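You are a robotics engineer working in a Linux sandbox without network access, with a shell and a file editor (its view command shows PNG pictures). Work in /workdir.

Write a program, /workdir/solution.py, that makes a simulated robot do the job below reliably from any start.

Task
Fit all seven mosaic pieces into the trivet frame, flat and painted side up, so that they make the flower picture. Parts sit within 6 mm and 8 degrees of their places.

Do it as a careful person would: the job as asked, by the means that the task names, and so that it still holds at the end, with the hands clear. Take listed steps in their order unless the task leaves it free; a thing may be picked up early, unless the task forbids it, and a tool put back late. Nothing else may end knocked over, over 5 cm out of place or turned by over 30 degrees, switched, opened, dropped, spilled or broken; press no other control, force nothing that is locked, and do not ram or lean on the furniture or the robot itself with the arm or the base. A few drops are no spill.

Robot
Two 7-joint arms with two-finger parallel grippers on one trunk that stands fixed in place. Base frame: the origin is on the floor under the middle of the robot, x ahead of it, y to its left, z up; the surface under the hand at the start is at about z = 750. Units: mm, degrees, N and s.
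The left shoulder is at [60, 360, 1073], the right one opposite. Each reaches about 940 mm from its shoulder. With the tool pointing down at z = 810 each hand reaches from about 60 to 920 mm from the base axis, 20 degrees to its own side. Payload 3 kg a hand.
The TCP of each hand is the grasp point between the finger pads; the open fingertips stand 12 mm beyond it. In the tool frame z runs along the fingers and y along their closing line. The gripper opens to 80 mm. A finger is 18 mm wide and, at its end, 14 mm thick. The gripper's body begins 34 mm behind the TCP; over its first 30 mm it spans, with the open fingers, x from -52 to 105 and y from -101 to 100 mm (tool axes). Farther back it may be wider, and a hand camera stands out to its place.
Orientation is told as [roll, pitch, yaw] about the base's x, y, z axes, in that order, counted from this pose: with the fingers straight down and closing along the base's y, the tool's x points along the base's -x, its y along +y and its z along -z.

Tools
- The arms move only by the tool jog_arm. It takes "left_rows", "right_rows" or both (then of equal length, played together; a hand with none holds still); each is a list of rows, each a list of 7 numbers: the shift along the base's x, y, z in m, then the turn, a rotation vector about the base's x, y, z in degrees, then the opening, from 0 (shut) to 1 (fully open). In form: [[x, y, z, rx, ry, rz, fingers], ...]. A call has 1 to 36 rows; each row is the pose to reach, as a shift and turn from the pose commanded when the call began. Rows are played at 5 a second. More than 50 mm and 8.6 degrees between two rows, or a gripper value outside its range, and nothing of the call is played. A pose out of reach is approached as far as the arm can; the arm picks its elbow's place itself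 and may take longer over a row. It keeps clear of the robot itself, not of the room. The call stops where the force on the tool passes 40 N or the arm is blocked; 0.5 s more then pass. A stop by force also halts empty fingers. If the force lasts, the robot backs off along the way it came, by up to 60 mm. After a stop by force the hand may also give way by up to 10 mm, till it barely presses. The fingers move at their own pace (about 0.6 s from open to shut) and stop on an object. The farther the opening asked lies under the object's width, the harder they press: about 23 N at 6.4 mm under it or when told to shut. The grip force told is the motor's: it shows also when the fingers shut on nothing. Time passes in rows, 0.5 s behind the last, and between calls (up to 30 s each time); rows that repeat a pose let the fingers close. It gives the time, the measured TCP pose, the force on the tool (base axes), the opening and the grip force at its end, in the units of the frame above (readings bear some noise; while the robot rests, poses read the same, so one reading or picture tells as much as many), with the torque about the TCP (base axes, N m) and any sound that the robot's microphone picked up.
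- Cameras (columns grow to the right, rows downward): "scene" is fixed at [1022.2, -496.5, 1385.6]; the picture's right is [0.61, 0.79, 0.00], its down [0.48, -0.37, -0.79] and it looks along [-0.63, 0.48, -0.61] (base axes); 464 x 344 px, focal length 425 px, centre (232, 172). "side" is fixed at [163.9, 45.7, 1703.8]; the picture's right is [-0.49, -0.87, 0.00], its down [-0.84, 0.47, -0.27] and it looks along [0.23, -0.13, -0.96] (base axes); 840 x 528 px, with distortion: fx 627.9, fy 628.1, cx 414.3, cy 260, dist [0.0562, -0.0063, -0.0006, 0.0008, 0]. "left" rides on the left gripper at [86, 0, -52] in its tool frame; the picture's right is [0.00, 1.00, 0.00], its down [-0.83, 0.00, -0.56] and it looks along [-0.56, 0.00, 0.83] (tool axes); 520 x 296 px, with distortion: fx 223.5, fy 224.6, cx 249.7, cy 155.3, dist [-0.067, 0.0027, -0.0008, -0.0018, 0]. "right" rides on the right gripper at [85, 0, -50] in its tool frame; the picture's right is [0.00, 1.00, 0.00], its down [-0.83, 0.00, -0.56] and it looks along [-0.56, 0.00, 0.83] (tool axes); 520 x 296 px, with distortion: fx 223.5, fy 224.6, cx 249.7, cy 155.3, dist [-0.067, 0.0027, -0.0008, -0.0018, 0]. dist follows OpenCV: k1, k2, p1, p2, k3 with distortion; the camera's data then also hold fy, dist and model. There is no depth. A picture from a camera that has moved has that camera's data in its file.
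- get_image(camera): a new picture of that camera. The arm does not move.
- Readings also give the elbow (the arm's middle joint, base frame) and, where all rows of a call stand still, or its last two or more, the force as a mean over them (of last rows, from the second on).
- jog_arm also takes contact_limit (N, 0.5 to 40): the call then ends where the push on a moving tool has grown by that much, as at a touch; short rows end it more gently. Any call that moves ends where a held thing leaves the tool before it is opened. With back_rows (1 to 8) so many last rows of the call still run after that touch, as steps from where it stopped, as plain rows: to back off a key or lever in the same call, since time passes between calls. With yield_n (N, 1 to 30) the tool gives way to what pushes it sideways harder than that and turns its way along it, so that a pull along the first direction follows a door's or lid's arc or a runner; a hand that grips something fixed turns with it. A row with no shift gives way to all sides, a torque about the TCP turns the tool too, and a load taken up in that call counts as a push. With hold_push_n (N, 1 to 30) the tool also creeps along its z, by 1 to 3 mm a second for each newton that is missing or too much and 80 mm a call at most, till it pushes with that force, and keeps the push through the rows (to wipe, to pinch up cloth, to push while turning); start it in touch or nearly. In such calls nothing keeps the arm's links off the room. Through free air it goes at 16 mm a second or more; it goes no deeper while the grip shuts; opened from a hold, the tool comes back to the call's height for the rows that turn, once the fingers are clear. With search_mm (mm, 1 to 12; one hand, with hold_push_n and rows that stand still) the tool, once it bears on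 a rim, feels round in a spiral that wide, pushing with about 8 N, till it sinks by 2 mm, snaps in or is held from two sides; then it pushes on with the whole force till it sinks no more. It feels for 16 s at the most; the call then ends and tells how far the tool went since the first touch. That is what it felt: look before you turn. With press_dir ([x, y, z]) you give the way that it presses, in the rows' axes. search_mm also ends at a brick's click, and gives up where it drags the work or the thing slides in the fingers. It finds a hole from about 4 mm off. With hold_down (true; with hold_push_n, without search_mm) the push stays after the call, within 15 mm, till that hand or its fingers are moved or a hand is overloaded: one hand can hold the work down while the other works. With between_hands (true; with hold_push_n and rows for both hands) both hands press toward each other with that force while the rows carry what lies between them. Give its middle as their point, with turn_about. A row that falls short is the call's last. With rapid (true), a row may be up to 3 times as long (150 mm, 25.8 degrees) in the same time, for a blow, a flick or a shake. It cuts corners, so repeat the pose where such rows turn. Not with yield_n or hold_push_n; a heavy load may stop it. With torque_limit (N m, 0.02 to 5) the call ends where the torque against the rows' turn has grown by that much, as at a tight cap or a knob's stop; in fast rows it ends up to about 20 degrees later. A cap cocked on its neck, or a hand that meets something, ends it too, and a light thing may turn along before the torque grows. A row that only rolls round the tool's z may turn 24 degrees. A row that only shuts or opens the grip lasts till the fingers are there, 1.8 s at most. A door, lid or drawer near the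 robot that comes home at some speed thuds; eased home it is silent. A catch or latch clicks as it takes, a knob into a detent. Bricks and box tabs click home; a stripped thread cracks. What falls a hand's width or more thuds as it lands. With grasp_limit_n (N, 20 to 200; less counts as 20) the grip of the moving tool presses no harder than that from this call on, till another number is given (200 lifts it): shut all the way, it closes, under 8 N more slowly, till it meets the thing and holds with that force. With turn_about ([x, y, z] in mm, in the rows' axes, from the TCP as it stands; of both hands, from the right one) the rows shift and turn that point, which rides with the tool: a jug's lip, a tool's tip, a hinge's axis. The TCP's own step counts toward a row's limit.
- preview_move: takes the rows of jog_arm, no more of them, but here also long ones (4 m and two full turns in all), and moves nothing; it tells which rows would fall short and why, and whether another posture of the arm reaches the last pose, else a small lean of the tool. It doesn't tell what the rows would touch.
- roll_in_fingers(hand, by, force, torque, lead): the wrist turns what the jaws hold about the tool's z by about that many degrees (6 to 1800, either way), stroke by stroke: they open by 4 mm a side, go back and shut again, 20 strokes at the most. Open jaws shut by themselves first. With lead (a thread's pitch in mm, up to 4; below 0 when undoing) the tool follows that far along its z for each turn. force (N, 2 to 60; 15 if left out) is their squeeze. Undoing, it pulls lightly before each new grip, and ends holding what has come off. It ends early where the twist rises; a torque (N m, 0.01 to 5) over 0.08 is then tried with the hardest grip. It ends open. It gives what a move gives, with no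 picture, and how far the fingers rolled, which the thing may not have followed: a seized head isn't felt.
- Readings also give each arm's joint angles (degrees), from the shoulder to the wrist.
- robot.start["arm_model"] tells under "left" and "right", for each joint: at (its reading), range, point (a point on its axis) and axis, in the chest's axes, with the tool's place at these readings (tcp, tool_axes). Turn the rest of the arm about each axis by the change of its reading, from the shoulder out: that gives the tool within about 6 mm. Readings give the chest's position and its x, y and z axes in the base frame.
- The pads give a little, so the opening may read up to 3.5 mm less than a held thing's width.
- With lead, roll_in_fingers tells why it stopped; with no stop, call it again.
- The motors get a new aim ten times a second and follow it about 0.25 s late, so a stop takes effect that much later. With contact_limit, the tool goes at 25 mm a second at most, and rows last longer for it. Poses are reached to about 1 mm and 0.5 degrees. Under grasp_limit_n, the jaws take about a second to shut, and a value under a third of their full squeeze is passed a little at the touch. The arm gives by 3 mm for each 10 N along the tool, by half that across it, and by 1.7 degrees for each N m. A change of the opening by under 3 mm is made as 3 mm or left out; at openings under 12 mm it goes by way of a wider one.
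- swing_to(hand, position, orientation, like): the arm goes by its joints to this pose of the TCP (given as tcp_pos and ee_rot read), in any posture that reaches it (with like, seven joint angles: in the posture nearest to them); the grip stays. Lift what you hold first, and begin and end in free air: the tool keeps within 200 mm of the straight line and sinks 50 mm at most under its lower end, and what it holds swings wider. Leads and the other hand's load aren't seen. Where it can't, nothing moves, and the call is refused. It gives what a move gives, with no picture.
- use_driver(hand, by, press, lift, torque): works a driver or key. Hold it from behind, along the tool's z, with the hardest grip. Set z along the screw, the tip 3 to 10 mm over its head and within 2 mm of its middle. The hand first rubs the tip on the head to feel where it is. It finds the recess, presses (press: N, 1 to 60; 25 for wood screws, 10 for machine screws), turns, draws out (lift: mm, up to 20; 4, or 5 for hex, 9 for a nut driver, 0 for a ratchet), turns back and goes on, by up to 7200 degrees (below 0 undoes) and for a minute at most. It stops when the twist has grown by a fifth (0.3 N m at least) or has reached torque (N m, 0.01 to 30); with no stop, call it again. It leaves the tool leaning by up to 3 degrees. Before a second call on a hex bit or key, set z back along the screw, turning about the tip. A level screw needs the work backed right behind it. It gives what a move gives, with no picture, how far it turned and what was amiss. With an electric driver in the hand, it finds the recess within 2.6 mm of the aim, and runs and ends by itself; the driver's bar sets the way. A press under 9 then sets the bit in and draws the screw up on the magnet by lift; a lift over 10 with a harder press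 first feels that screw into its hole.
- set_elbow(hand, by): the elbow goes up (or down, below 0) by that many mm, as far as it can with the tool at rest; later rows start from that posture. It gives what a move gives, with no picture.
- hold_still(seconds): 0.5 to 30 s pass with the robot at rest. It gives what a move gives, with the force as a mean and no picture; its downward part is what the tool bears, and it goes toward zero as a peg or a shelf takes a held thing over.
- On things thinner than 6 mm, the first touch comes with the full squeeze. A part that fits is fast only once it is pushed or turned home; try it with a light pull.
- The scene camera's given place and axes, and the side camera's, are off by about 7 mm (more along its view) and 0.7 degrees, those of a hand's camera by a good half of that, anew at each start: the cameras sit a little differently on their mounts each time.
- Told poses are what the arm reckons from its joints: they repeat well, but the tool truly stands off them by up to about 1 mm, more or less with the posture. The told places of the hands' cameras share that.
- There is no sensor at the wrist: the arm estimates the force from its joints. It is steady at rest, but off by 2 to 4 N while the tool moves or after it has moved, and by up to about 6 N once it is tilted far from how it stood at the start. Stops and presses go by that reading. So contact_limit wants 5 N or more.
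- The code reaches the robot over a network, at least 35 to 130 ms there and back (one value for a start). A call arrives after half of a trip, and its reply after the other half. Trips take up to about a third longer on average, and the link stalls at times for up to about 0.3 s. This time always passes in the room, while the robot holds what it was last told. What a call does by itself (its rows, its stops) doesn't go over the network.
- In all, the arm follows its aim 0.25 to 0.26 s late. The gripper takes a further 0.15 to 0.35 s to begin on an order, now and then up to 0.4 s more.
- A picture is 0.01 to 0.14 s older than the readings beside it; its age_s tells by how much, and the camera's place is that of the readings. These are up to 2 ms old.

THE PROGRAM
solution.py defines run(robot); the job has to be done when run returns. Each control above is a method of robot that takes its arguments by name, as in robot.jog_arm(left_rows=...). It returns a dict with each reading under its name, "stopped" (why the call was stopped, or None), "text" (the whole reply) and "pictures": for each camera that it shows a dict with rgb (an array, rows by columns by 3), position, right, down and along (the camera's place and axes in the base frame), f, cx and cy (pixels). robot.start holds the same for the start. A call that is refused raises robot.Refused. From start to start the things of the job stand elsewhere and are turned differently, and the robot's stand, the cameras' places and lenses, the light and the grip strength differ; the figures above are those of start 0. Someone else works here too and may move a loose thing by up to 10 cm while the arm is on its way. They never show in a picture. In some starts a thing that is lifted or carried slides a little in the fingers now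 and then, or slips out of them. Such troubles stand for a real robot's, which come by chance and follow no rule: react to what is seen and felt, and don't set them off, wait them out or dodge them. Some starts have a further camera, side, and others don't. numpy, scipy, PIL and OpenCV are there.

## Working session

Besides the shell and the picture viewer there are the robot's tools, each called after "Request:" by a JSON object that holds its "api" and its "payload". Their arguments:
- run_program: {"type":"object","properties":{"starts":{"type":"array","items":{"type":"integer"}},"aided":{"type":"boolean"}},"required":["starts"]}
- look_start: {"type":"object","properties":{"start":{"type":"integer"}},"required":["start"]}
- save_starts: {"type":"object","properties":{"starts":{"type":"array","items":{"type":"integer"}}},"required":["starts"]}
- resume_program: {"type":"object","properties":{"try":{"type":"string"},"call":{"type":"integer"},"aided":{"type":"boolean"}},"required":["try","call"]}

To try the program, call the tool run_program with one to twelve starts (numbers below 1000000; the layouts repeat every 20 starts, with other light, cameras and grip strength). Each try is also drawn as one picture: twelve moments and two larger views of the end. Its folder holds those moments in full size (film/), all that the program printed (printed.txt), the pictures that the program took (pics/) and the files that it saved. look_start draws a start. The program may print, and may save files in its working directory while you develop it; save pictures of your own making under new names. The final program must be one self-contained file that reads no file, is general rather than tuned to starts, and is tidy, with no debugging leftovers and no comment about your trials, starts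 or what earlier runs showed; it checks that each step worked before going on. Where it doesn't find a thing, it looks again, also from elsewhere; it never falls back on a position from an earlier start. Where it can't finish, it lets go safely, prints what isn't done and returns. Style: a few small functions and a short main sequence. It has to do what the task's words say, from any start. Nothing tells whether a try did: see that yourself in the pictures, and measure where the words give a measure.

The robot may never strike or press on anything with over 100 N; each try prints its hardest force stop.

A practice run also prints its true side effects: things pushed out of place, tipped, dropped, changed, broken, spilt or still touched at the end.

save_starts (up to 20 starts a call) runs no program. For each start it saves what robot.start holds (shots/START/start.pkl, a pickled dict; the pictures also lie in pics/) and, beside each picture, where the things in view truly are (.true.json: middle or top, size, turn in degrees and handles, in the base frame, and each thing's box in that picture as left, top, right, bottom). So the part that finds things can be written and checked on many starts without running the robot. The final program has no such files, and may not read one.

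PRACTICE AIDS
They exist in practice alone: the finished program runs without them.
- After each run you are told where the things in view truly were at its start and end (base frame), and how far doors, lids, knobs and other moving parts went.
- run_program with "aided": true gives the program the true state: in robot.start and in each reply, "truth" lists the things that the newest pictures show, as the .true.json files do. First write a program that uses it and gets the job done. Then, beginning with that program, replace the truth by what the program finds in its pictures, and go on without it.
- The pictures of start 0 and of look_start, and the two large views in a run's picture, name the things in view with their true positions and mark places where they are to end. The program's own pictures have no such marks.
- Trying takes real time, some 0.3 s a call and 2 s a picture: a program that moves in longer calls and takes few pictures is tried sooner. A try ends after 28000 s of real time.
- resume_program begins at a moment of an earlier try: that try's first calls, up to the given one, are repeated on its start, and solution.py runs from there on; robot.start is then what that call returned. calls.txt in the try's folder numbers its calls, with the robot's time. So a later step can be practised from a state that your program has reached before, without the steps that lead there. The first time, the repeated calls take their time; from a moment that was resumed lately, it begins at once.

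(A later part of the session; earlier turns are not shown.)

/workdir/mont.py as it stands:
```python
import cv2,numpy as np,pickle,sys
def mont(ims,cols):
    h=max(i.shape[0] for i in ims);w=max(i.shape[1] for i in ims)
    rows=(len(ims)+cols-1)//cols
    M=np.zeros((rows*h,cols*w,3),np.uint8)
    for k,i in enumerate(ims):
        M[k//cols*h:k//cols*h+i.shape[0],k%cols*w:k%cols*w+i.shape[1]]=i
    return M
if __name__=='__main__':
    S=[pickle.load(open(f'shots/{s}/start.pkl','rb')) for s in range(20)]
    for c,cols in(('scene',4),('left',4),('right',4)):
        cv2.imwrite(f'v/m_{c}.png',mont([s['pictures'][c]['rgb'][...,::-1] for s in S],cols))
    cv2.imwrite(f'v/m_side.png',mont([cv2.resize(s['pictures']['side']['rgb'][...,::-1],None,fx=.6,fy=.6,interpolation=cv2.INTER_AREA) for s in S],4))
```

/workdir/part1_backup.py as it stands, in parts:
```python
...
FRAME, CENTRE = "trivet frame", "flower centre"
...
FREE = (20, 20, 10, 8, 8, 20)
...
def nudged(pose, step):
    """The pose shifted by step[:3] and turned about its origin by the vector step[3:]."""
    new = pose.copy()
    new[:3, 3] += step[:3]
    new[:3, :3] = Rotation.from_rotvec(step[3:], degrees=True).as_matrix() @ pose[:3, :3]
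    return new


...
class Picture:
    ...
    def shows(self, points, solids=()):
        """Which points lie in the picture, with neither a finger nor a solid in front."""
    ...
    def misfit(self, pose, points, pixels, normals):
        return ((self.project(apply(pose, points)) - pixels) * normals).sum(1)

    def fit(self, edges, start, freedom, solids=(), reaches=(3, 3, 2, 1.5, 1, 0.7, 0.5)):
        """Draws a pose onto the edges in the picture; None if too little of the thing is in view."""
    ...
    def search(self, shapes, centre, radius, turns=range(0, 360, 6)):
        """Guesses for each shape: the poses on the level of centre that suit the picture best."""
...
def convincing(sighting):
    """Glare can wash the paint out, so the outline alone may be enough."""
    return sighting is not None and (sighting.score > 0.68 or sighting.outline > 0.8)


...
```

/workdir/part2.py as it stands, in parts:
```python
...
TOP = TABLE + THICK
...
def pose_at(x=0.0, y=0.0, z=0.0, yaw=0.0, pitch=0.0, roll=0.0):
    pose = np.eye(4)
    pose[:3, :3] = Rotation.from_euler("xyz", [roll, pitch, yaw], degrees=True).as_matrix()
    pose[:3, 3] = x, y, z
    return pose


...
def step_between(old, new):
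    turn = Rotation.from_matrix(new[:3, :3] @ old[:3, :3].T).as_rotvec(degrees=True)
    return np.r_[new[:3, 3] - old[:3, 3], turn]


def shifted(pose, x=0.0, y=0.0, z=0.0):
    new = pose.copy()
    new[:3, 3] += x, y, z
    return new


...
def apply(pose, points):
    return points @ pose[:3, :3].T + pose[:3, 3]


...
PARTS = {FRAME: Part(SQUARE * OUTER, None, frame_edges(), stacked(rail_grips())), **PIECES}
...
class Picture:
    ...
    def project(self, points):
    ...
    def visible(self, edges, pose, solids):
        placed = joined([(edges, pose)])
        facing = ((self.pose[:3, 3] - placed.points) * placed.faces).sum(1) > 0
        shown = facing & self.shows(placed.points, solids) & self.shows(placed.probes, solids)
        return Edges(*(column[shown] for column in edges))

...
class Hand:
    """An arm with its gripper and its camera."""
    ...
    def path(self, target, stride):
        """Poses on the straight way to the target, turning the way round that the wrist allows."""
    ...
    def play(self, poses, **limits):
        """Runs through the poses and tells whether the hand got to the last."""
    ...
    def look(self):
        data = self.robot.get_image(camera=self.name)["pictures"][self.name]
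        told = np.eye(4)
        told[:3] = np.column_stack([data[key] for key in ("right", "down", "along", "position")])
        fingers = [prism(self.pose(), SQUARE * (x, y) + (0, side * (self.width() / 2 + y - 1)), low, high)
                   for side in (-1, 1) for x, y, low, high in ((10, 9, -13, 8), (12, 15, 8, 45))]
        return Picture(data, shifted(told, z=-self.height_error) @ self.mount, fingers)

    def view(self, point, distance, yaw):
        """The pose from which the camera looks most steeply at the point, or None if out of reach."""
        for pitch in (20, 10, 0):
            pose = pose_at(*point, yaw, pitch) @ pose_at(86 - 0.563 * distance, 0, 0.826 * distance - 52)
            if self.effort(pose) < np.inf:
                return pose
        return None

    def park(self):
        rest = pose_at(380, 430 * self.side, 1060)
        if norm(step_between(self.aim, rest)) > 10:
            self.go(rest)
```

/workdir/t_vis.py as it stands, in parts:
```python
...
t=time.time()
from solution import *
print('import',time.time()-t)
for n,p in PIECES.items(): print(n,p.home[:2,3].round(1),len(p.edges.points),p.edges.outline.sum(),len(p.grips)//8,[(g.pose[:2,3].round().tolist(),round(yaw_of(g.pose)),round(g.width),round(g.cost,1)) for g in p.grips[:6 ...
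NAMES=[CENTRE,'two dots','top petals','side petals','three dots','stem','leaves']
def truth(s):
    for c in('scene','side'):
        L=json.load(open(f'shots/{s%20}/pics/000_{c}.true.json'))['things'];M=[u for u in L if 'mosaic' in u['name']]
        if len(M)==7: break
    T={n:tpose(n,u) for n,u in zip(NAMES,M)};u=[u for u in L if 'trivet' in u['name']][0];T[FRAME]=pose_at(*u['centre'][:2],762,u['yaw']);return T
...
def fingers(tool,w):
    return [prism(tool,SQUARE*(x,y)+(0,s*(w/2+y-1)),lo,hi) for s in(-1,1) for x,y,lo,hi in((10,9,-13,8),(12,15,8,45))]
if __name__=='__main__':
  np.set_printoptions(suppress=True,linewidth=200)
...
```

```bash
cd /workdir && cat > /tmp/a.py <<'E'
import sys;sys.path.insert(0,'/workdir')
from part2 import *
import pickle,types
np.set_printoptions(suppress=True,precision=2,linewidth=200)
for s in(29,55,80):
    st=pickle.load(open(f'shots/{s%20}/start.pkl','rb'));rb=types.SimpleNamespace(start=st)
    H={'left':Hand(rb,'left',1),'right':Hand(rb,'right',-1)}
    log=pickle.load(open(f'runs/007_start{s}/log.pkl','rb'))
    for k,(h,c,lens,pose,f) in enumerate(log):
        yaw=(0,0,-50,-50,50)[k%5]*H[h].side
        p=H[h].view((*c,TOP),290,yaw)
        r=inv(p)@pose
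        if k%5==0:r0=r
        print(s,h,r[:3,3],step_between(r0,r)[3:],lens['age_s'])
# older logs: reading vs camera
st,log=pickle.load(open('runs/005_start4/log.pkl','rb'))
for h,t,o,r in log[:14]:
    d=o['pictures'][h];told=np.eye(4);told[:3]=np.column_stack([d[k] for k in('right','down','along','position')])
    P=pose_at(*r[h+'_tcp_pos'],*r[h+'_ee_rot'][::-1]);print(h,(inv(P)@told)[:3,3],r[h+'_ee_rot'],r[h+'_joint angles'])
E
python /tmp/a.py
```

```text
29 left [-86.83   0.    51.34] [-0.  0.  0.] 0.042
29 left [-86.44  -0.3   52.33] [ 0.13  0.33 -0.07] 0.057
29 left [-86.44  -0.03  52.65] [ 0.33  0.28 -0.03] 0.031
29 left [-86.6   -0.06  51.85] [ 0.3   0.22 -0.17] 0.042
29 left [-86.51   0.04  52.42] [-0.02  0.21 -0.21] 0.046
29 right [-86.65  -0.8   51.73] [ 0. -0. -0.] 0.047
29 right [-86.44  -0.6   52.33] [-0.01 -0.01  0.01] 0.025
29 right [-87.61  -0.    52.12] [-0.13 -0.27  0.07] 0.043
29 right [-86.46   0.55  51.8 ] [-0.06 -0.29  0.05] 0.046
29 right [-85.93  -1.7   52.09] [ 0.16 -0.05  0.1 ] 0.036
55 left [-86.38   0.    52.46] [-0.  0. -0.] 0.046
55 left [-86.77  -0.2   52.64] [ 0.   -0.03  0.  ] 0.045
55 left [-86.22  -0.23  52.31] [ 0.54  0.18 -0.33] 0.052
55 left [-86.28   0.41  52.5 ] [ 0.3   0.04 -0.35] 0.043
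55 left [-86.65  -0.08  51.94] [ 0.29 -0.13 -0.16] 0.033
55 right [-85.59   0.2   52.32] [-0. -0.  0.] 0.048
55 right [-85.78  -0.7   52.26] [0.08 0.01 0.01] 0.03
55 right [-86.41  -1.24  52.24] [ 0.3  -0.02  0.07] 0.047
55 right [-86.27  -1.24  51.86] [0.17 0.02 0.07] 0.051
55 right [-85.14   0.43  52.49] [-0.06  0.43  0.07] 0.031
80 left [-88.34   0.1   51.11] [-0. -0.  0.] 0.085
80 left [-87.74   0.7   51.22] [ 0.   -0.04  0.  ] 0.079
80 left [-88.62  -0.31  51.44] [-0.19 -0.15  0.34] 0.073
80 left [-88.5   -0.45  51.16] [-0.19 -0.06  0.24] 0.068
80 left [-88.13  -0.34  50.55] [-0.33 -0.21  0.12] 0.088
80 right [-85.56  -0.6   52.23] [ 0.  0. -0.] 0.071
80 right [-85.72  -1.2   52.38] [ 0.01  0.01 -0.  ] 0.098
80 right [-86.33  -0.61  52.38] [-0.23 -0.03 -0.13] 0.09
80 right [-86.66  -1.08  52.15] [-0.1  -0.22  0.09] 0.071
80 right [-85.87  -0.07  52.12] [-0.17 -0.22 -0.  ] 0.071
right [-85.48  -0.12  52.22] [0.1, 19.9, -0.1] [25.8, 53.3, 11.7, 67.4, 1.9, 76.4, 33.6]
right [-86.     0.47  52.1 ] [-0.2, 0.0, -90.1] [50.0, 42.3, -15.0, 94.0, 14.3, 45.7, 118.8]
right [-85.68  -0.28  51.9 ] [-0.2, 0.2, 0.0] [38.1, 41.5, -1.2, 93.5, 1.0, 45.2, 36.5]
right [-87.03   0.3   51.75] [0.2, -0.1, 170.1] [11.7, 46.2, 30.3, 93.0, -29.0, 49.0, -116.3]
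right [-87.32   0.1   52.05] [0.2, -0.1, 170.0] [-25.5, 17.1, 27.9, 152.5, -33.1, 14.8, -136.5]
right [-86.2    0.41  51.95] [0.2, -0.1, -93.7] [-80.4, 66.9, 73.8, 141.9, -87.7, 62.2, -208.7]
right [-86.2    0.32  51.95] [0.1, -0.1, -93.7] [-80.4, 66.9, 73.8, 141.9, -87.6, 62.2, -208.7]
right [-86.01  -0.04  52.27] [14.9, 0.4, -6.1] [-3.8, 40.4, 9.4, 106.3, -163.7, -32.5, -184.3]
right [-85.82  -0.29  51.97] [15.1, 0.0, -4.2] [-4.3, 40.7, 10.0, 106.1, -164.1, -32.7, -185.9]
right [-85.62  -0.59  52.1 ] [15.1, 0.1, -3.3] [-4.4, 40.9, 10.2, 106.0, -164.5, -32.8, -186.5]
right [-85.78  -0.18  52.06] [15.8, -14.9, 10.4] [-19.1, 36.7, 23.6, 117.2, -164.8, -17.8, -207.6]
right [-85.77  -0.44  51.84] [15.8, -14.8, 10.3] [-19.1, 36.8, 23.6, 117.1, -164.8, -17.9, -207.6]
right [-85.69  -0.39  51.98] [15.8, -14.3, 10.9] [-17.9, 36.8, 22.8, 116.4, -164.8, -18.8, -207.4]
right [-85.86  -0.49  52.08] [15.2, -14.4, 12.0] [-16.6, 36.5, 22.1, 116.2, -164.8, -19.1, -207.7]
```

```bash
cd /workdir && cp part2.py solution.py && cat >> solution.py <<'E'
def run(robot):
    import pickle
    np.set_printoptions(suppress=True,precision=2,linewidth=200)
    L,R=Hand(robot,'left',1),Hand(robot,'right',-1)
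    L.park();h=R;log=[]
    rng=np.random.default_rng(0)
    def mv(p,stride=3,**kw):
        poses=h.path(p,stride)
        for at in range(0,len(poses),20):
            h.play(poses[at:at+20],**kw);h.aim=poses[at:at+20][-1]
        pic=h.look();log.append((p,h.pose(),pic.lens,pic.pose,pic.fingers,h.reading['right_joint angles']))
    for base in(pose_at(560,-149,800,20),pose_at(600,-20,800,-60)):
        mv(base,40)
        for k in range(3):
            d=rng.normal(0,.8,2)
            mv(shifted(base,*d,-6));mv(shifted(base,*d,-12),contact_limit=6);mv(shifted(base,*d,-18),contact_limit=6);mv(base)
    pickle.dump(log,open('log.pkl','wb'))
E
```

```text
(no output)
```

Request:
{"api": "run_program", "payload": {"starts": [0]}}

```text
start 0: the program ran to its end; ended at 48 s after 53 calls; force stops 0; side effects: none; picture: runs/008_start0/film.png
truly, at the start (base frame, mm): trivet frame middle [592.0, 1.0, 756.0], turned -88.0 degrees; mosaic piece middle [418.0, -155.0, 756.0], turned -105.0 degrees; mosaic piece middle [497.0, -376.0, 756.0], turned -168.0 degrees; mosaic piece middle [633.0, 138.0, 756.0], turned 28.0 degrees; mosaic piece middle [470.0, 184.0, 756.0], turned -85.0 degrees; mosaic piece middle [452.0, 5.0, 756.0], turned 2.0 degrees; mosaic piece middle [583.0, -281.0, 756.0], turned -162.0 degrees; mosaic piece middle [588.0, -149.0, 756.0], turned 20.0 degrees; new tea light middle [742.0, 165.0, 761.0], turned -90.0 degrees; new tea light middle [730.0, 110.0, 761.0], turned -90.0 degrees; candle snuffer middle [848.0, 211.0, 759.0], turned -90.0 degrees; amber candle holder middle [800.0, 50.0, 767.0], turned -90.0 degrees; lid middle [905.0, -240.0, 969.0], turned -50.0 degrees; pink booklet cover middle [787.0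, -410.0, 753.0], turned to -0.0 degrees (shut 0.0, open 178.0); pink booklet middle [787.0, -409.0, 751.0], turned -98.0 degrees; lighter trigger middle [959.0, 205.0, 760.0], slid to -0.0 (shut 0.0, open 8.0)
truly, at the end (base frame, mm): trivet frame middle [592.0, 1.0, 756.0], turned -88.0 degrees; mosaic piece middle [418.0, -155.0, 756.0], turned -105.0 degrees; mosaic piece middle [497.0, -376.0, 756.0], turned -168.0 degrees; mosaic piece middle [633.0, 138.0, 756.0], turned 28.0 degrees; mosaic piece middle [470.0, 184.0, 756.0], turned -85.0 degrees; mosaic piece middle [452.0, 5.0, 756.0], turned 2.0 degrees; mosaic piece middle [583.0, -281.0, 756.0], turned -162.0 degrees; mosaic piece middle [588.0, -149.0, 756.0], turned 20.0 degrees; new tea light middle [730.0, 110.0, 761.0], turned -90.0 degrees; amber candle holder middle [800.0, 50.0, 767.0], turned -90.0 degrees; new tea light middle [742.0, 165.0, 761.0], turned -90.0 degrees; candle snuffer middle [848.0, 211.0, 759.0], turned -90.0 degrees; water bottle middle [905.0, -240.0, 862.0], turned -50.0 degrees; lid middle [905.0, -240.0, 969.0], turned -50.0 degrees; lighter trigger middle [959.0, 205.0, 760.0], slid to -0.0 (shut 0.0, open 8.0); candle glass middle [870.0, -352.0, 780.0], turned -90.0 degrees
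truly, parts that move: pink booklet cover turns from 0 (shut) to 178 (open) degrees: -0 at the start, -0 to -0 on the way, -0 at the end; lighter trigger slides from 0 (shut) to 8 (open) mm: -0 at the start, -0 to -0 on the way, -0 at the end
```

```bash
cd /workdir && sed -i 's/^from solution import \*/from part2 import */; s/NAMES=\[CENTRE/NAMES=["flower centre"/; /^for n,p in PIECES.items(): print/d; /^print(.import/d' t_vis.py && cat > /tmp/a.py <<'E'
import sys;sys.path.insert(0,'/workdir')
from t_vis import *
np.set_printoptions(suppress=True,precision=2,linewidth=220,floatmode='fixed',sign=' ')
log=pickle.load(open('runs/008_start0/log.pkl','rb'));T=truth(0)
for k,(p,m,lens,pose,f,j) in enumerate(log):
    n='leaves' if k<13 else FRAME
    pic=Picture(lens,pose,f)
    if k%13==0:
        C=inv(p)@pose
        g=max((pic.fit(PARTS[n].edges,g,FREE) for g in pic.search(PARTS[n].edges,T[n][:3,3],25)),key=merit).pose;g0=None
    s=pic.fit(PARTS[n].edges,g,FREE)
    if g0 is None:g0=s.pose
    camtool=pose@inv(C)
    vistool=g0@inv(s.pose)@camtool
    print(k,'told',step_between(p,m),'cam',step_between(p,camtool),'vis',step_between(p,vistool),round(s.score,2))
E
python /tmp/a.py
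```

```text
0 told [ 0.00 -0.10 -0.20  0.00  0.00  0.00] cam [ 0.00 -0.00  0.00  0.00 -0.00  0.00] vis [ 0.00  0.00  0.00  0.00 -0.00  0.00] 0.99
1 told [-0.10  0.41  0.30  0.00  0.00  0.00] cam [-0.07  0.75  0.85  0.02 -0.03  0.02] vis [-0.23  0.94  0.49 -0.11 -0.21 -0.01] 0.99
2 told [-0.20  0.11  0.00  0.00  0.00  0.00] cam [ 0.18  0.37  0.30  0.01  0.00  0.03] vis [-0.27  0.77  0.30 -0.14 -0.24 -0.08] 0.99
3 told [ 0.30  0.31  0.30  0.00  0.00  0.00] cam [ 0.11  0.44  0.54  0.02 -0.02  0.01] vis [-0.15  0.57  0.37 -0.07 -0.30  0.04] 0.98
4 told [ 0.10  0.00 -0.10  0.00  0.00 -0.10] cam [ 0.31  0.03  0.34  0.03 -0.02  0.00] vis [ 0.03  0.80  0.07 -0.31 -0.35 -0.17] 0.99
5 told [-0.01  0.12  0.00  0.00  0.00  0.00] cam [ 0.12  0.02  0.35 -0.01 -0.04  0.01] vis [-0.24  0.61  0.41 -0.10 -0.14 -0.12] 0.98
6 told [-0.41  0.12 -0.60  0.00  0.00  0.00] cam [-0.22  0.24 -0.20  0.00 -0.00  0.01] vis [-0.52  0.45 -0.09 -0.05 -0.05  0.02] 0.98
7 told [-0.21  0.32  0.20  0.00  0.00  0.00] cam [-0.40  0.28  0.45  0.02 -0.03  0.03] vis [-0.50  0.28  0.47  0.04 -0.14  0.18] 0.97
8 told [ 0.30  0.10 -0.50  0.00  0.00 -0.10] cam [ 0.32  0.23  0.04  0.03 -0.02  0.00] vis [ 0.02  0.55  0.12 -0.12 -0.00 -0.09] 0.99
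9 told [ 0.53  0.21 -0.10  0.00  0.00  0.00] cam [ 0.87  0.16  0.37  0.02 -0.05  0.02] vis [ 0.62  0.50  0.33 -0.06 -0.16 -0.03] 0.99
10 told [ 0.03  0.31  0.00  0.00  0.00  0.00] cam [ 0.12  0.56  0.52  0.02 -0.01  0.03] vis [-0.21  1.27  0.08 -0.30 -0.38 -0.21] 0.99
11 told [ 0.23  0.51  0.10  0.00  0.00  0.00] cam [ 0.34  0.55  0.53  0.01 -0.03  0.02] vis [ 0.02  1.18  0.07 -0.28 -0.42 -0.16] 0.97
12 told [ 0.00 -0.40 -0.40  0.00  0.00 -0.10] cam [ 0.01  0.03  0.32  0.02 -0.01  0.00] vis [-0.04 -0.03  0.34  0.07  0.11  0.05] 0.99
13 told [ 0.20  0.10  0.20 -0.26 -0.15 -0.10] cam [ 0.00 -0.00  0.00 -0.00 -0.00  0.00] vis [ 0.00 -0.00  0.00 -0.00 -0.00  0.00] 0.65
14 told [-0.34  0.14  0.10 -0.26 -0.15 -0.00] cam [-0.66 -0.01  0.00  0.00 -0.01  0.06] vis [-0.87 -0.02  0.27 -0.07 -0.03  0.06] 0.66
15 told [-0.44  0.04  0.10 -0.26 -0.15 -0.00] cam [-0.79 -0.03  0.12 -0.01  0.00  0.04] vis [-0.84  0.12  0.96 -0.24 -0.05  0.11] 0.65
16 told [-0.34  0.14  0.10 -0.21 -0.24  0.00] cam [-0.66 -0.03 -0.16 -0.01 -0.02  0.05] vis [-1.36 -5.88 -1.51  1.06  0.32 -0.41] 0.53
17 told [-0.10  0.10 -0.60 -0.21 -0.24  0.00] cam [-0.22  0.34 -0.50  0.01 -0.01  0.05] vis [-0.44  0.37 -0.73 -0.11 -0.09  0.09] 0.64
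18 told [-0.04  0.51  0.20 -0.26 -0.15 -0.00] cam [-0.36  0.55  0.31 -0.01 -0.00  0.05] vis [-0.46  0.70  0.45 -0.16 -0.08  0.09] 0.68
19 told [-0.04  0.41  0.10 -0.26 -0.15 -0.00] cam [-0.46  0.17 -0.02  0.01  0.01  0.07] vis [-0.96 -5.02 -2.16  0.76  0.22 -0.24] 0.54
20 told [-0.04  0.31  0.10 -0.21 -0.24  0.00] cam [-0.27  0.24  0.22 -0.00 -0.02  0.04] vis [-1.03 -5.37 -1.87  0.53  0.14 -0.20] 0.53
21 told [ 0.00  0.30 -0.30 -0.21 -0.24  0.00] cam [-0.60 -0.05 -0.40  0.01 -0.03  0.06] vis [-0.59  0.18 -0.51 -0.05 -0.09  0.08] 0.65
22 told [ 0.10  0.17  0.10 -0.26 -0.15 -0.00] cam [-0.03 -0.12  0.03 -0.01 -0.00  0.05] vis [-0.19  0.21  0.53 -0.09 -0.09  0.09] 0.66
23 told [-0.30  0.07 -0.50 -0.26 -0.15 -0.00] cam [-0.42 -0.10 -0.49 -0.00 -0.01  0.05] vis [-1.21 -7.22 -3.53  1.24  0.38 -0.41] 0.54
24 told [-0.00  0.17  0.00 -0.21 -0.24  0.00] cam [-0.49  0.02 -0.07  0.00 -0.03  0.07] vis [-1.09 -5.34 -1.80  0.62  0.14 -0.22] 0.53
25 told [ 0.10 -0.20  0.20 -0.21 -0.24  0.00] cam [-0.30 -0.15  0.00  0.01 -0.02  0.07] vis [-0.25 -0.16 -0.08  0.03 -0.03  0.06] 0.65
```

```bash
cd /workdir && cat > draw.py <<'E'
import cv2,numpy as np
def overlay(pic,items,S,k=3):
    im=cv2.resize(pic.lens['rgb'][...,::-1],None,fx=k,fy=k,interpolation=cv2.INTER_CUBIC)
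    for edges,seen,solids in items:
        sh=pic.visible(edges,seen.pose,solids)
        for p in pic.project(S.apply(seen.pose,sh.points)): cv2.circle(im,tuple(int(v) for v in np.round((p+.5)*k-.5)),1,(0,0,255),-1)
        for p in pic.project(S.apply(seen.pose,seen.points)): cv2.circle(im,tuple(int(v) for v in np.round((p+.5)*k-.5)),1,(0,255,0),-1)
    return im
E
cat > /tmp/a.py <<'E'
import sys;sys.path.insert(0,'/workdir')
from t_vis import *
import part2,draw
log=pickle.load(open('runs/008_start0/log.pkl','rb'));T=truth(0)
ims=[]
for k in(13,19):
    p,m,lens,pose,f,j=log[k];n=FRAME
    pic=Picture(lens,pose,f)
    s=max((pic.fit(PARTS[n].edges,g,FREE) for g in pic.search(PARTS[n].edges,T[n][:3,3],25)),key=merit)
    print(s.score,step_between(T[n],s.pose).round(1))
    ims.append(draw.overlay(pic,[(PARTS[n].edges,s,[])],part2,2))
cv2.imwrite('v/a.png',np.vstack(ims))
E
python /tmp/a.py
```

```text
0.5330739299610895 [ 5.4  8.8 -1.  -1.1  0.5 90.2]
0.43529411764705883 [  6.8 -11.4   0.1  -0.2   0.3  -0. ]
```

View /workdir/v/a.png

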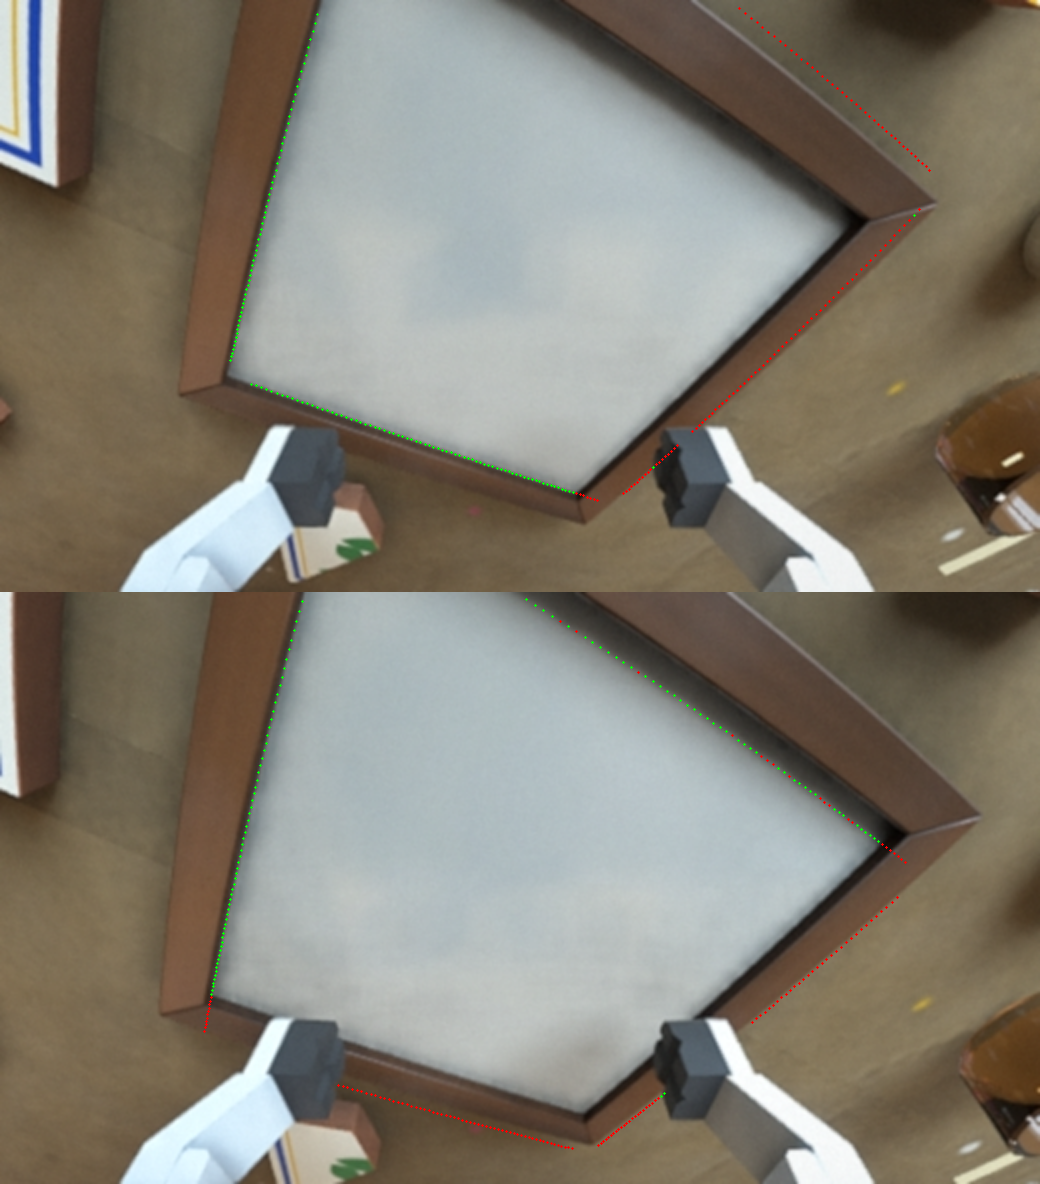

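```bash
cd /workdir && cat > /tmp/a.py <<'E'
import sys;sys.path.insert(0,'/workdir')
import pickle,cv2,numpy as np
from mont import mont
ims=[]
for s in(4,16):
    st,log=pickle.load(open(f'runs/005_start{s}/log.pkl','rb'))
    for h,t,o,r in log:
        if 'trivet' in t['name']: ims.append(o['pictures'][h]['rgb'][...,::-1])
cv2.imwrite('v/a.png',mont(ims,4))
ims=[]
for s in(29,41,55,62,77,80):
    log=pickle.load(open(f'runs/007_start{s}/log.pkl','rb'))
    ims+=[log[k][2]['rgb'][...,::-1] for k in(1,2,6,7)]
cv2.imwrite('v/b.png',mont(ims,4))
E
python /tmp/a.py
```

```text
(no output)
```

View /workdir/v/a.png

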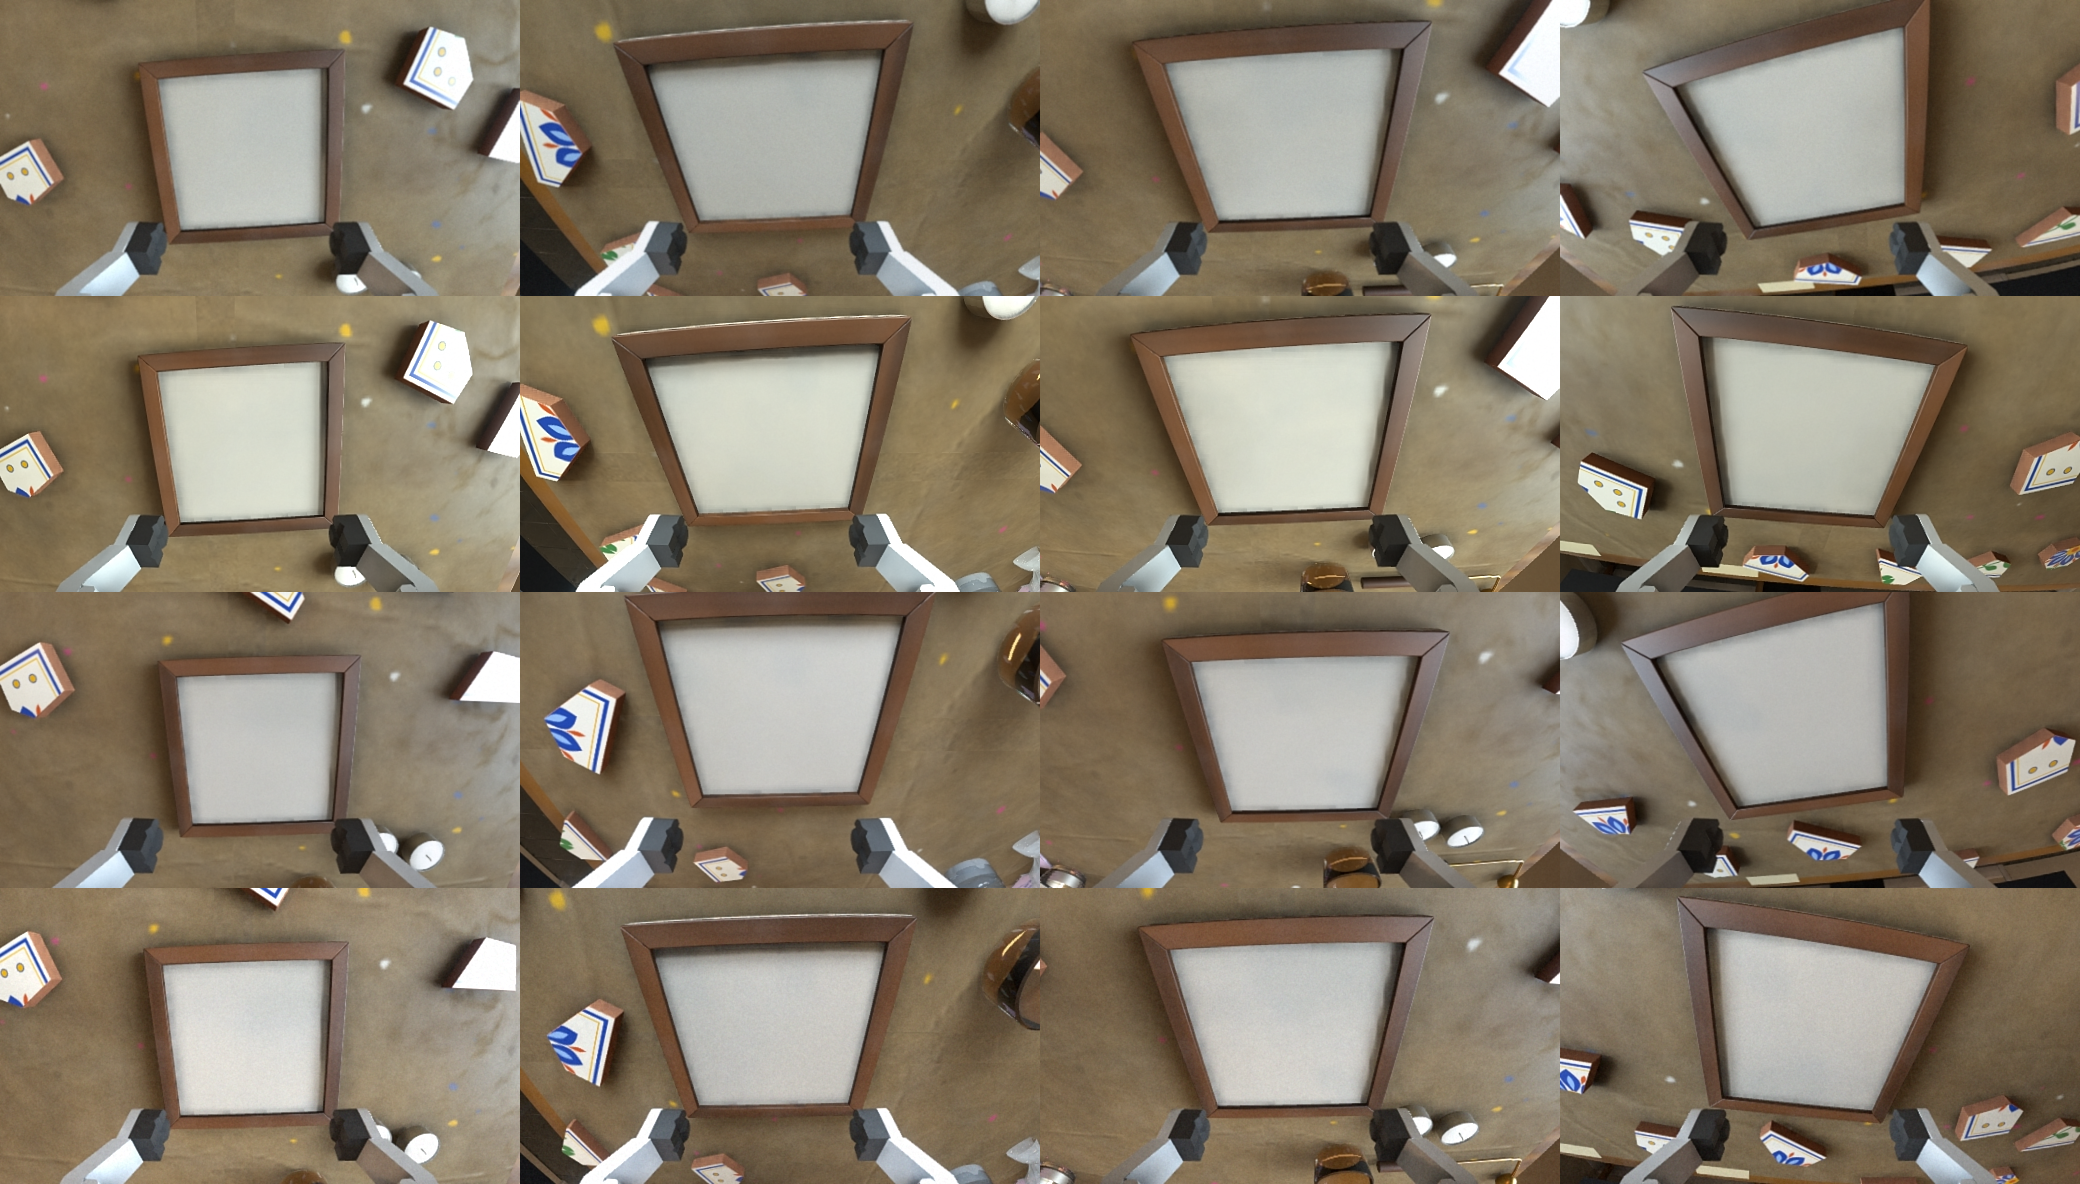

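View /workdir/v/b.png

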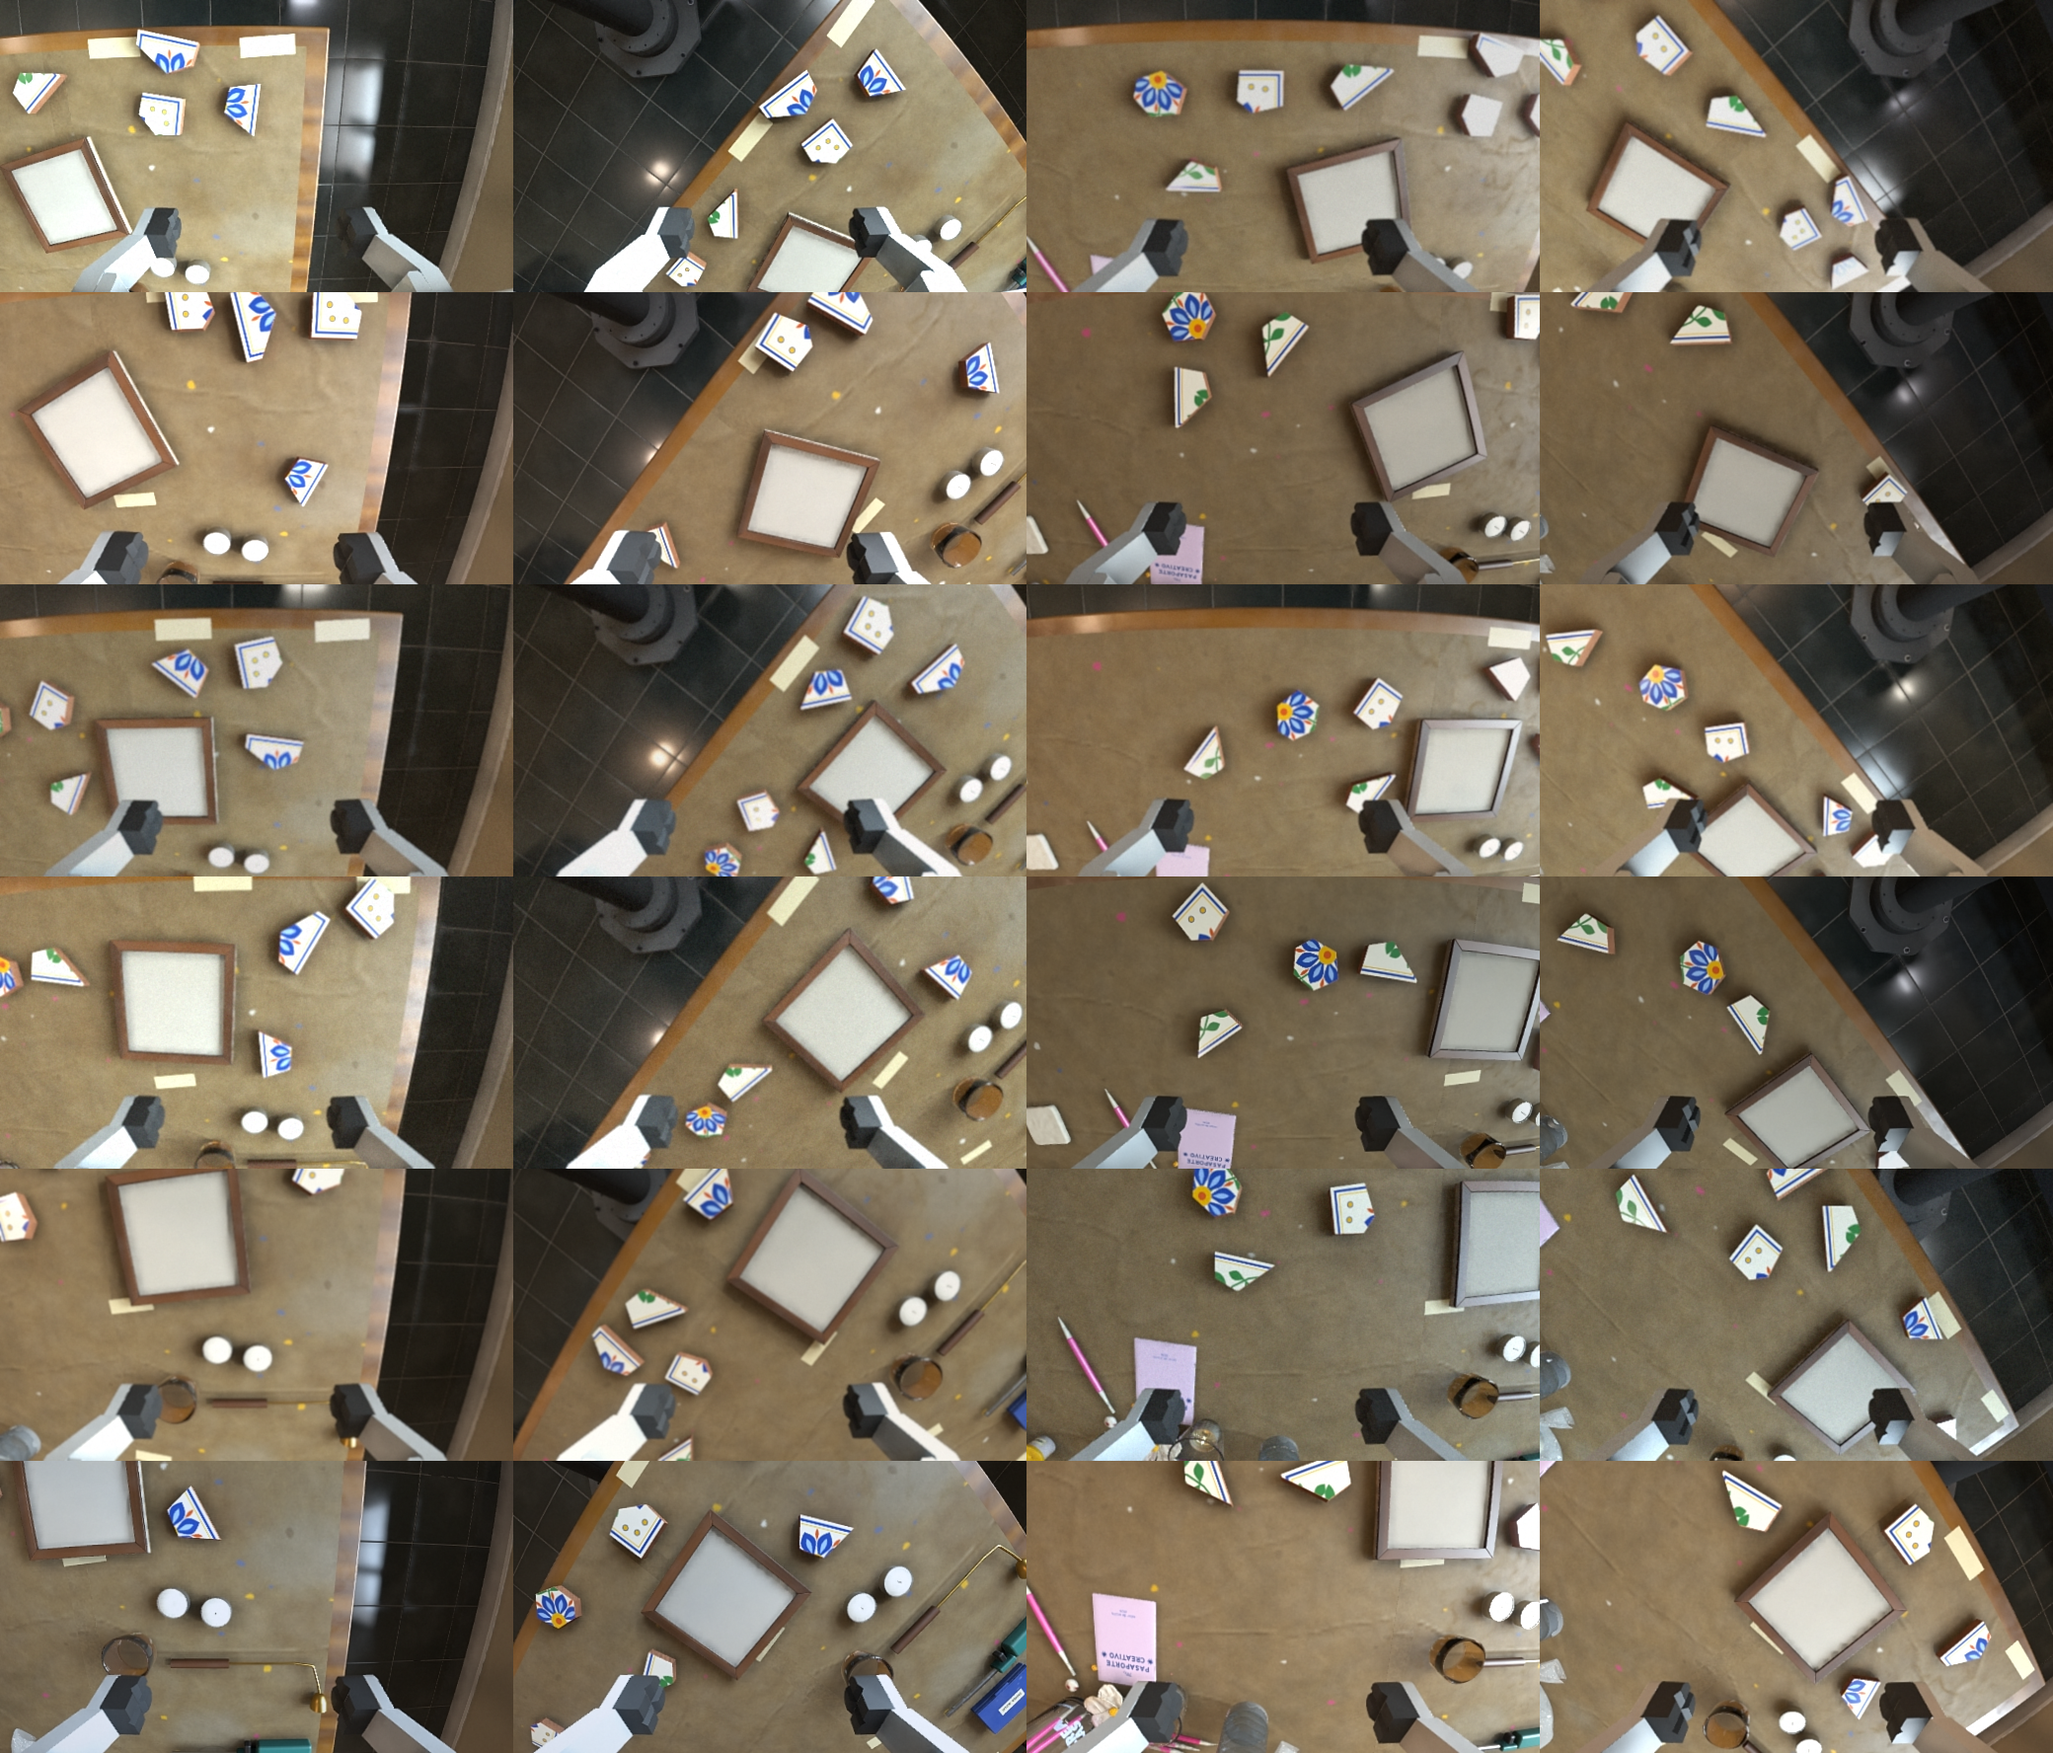

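```bash
cd /workdir && cat > t_prof.py <<'E'
import sys;sys.path.insert(0,'/workdir')
from t_vis import *
import matplotlib;matplotlib.use('Agg');import matplotlib.pyplot as plt
E
python -c "import matplotlib" ; cat > t_prof.py <<'E'
from t_vis import *
np.set_printoptions(suppress=True,precision=2,linewidth=220)
def told(d):
    t=np.eye(4);t[:3]=np.column_stack([d[k] for k in('right','down','along','position')]);return t
def load(s,hand):
    st,log=pickle.load(open(f'runs/005_start{s}/log.pkl','rb'));T=truth(s);out=[]
    for h,t,o,r in log:
        if h!=hand: continue
        n=min(T,key=lambda n:norm(T[n][:2,3]-t['centre'][:2]));d=o['pictures'][h]
        out.append((n,Picture(d,told(d),fingers(pose_at(*r[h+'_tcp_pos'],*r[h+'_ee_rot'][::-1]),80))))
    return T,out
def calib(T,shots):
    mount=np.eye(4);base=[p.pose.copy() for n,p in shots]
    for it in range(2):
        obs=[]
        for (n,p),b in zip(shots,base):
            p.pose=b@mount
            if n==FRAME or not p.shows(T[n][None,:3,3])[0]: continue
            s=max((p.fit(PARTS[n].edges,g,FREE) for g in p.search(PARTS[n].edges,T[n][:3,3],25)),key=merit)
            if convincing(s): obs.append((n,p,b,s))
        names=sorted({o[0] for o in obs})
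        def err(v):
            e=[]
            for n,p,b,s in obs:
                p.pose=b@nudged(np.eye(4),v[:6]);k=6+3*names.index(n)
                e.append(p.misfit(nudged(T[n],np.r_[v[k:k+2],0,0,0,v[k+2]]),s.points,s.pixels,s.normals))
            return np.concatenate(e)
        r=least_squares(err,np.zeros(6+3*len(names)),loss='cauchy',f_scale=.5);mount=nudged(np.eye(4),r.x[:6])
        print(len(obs),r.x[:6],np.sqrt(np.mean(r.fun**2)))
    for (n,p),b in zip(shots,base):p.pose=b@mount
if __name__=='__main__':
    A=[]
    for s,h in((16,'left'),(16,'right'),(4,'left')):
        T,shots=load(s,h);calib(T,shots);A.append((s,h,T,shots))
    pickle.dump(A,open('cal_shots.pkl','wb'))
E
python t_prof.py
```

```text
9 [-0.34 -0.94 -6.32 -0.28  0.31 -0.6 ] 0.25334222172967796
9 [-0.32 -0.93 -6.32 -0.27  0.3  -0.59] 0.2525076167234821
12 [ 0.89 -0.98 -1.09  0.05  0.2  -0.46] 0.32326798615443925
12 [ 0.91 -1.   -1.1   0.04  0.19 -0.46] 0.32231298509863643
9 [ 1.17 -0.34 -5.35 -0.71 -0.17  0.89] 0.256269513661405
9 [ 1.17 -0.35 -5.34 -0.71 -0.17  0.9 ] 0.2556028649912339Traceback (most recent call last):
  File "<string>", line 1, in <module>
    import matplotlib
ModuleNotFoundError: No module named 'matplotlib'
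```

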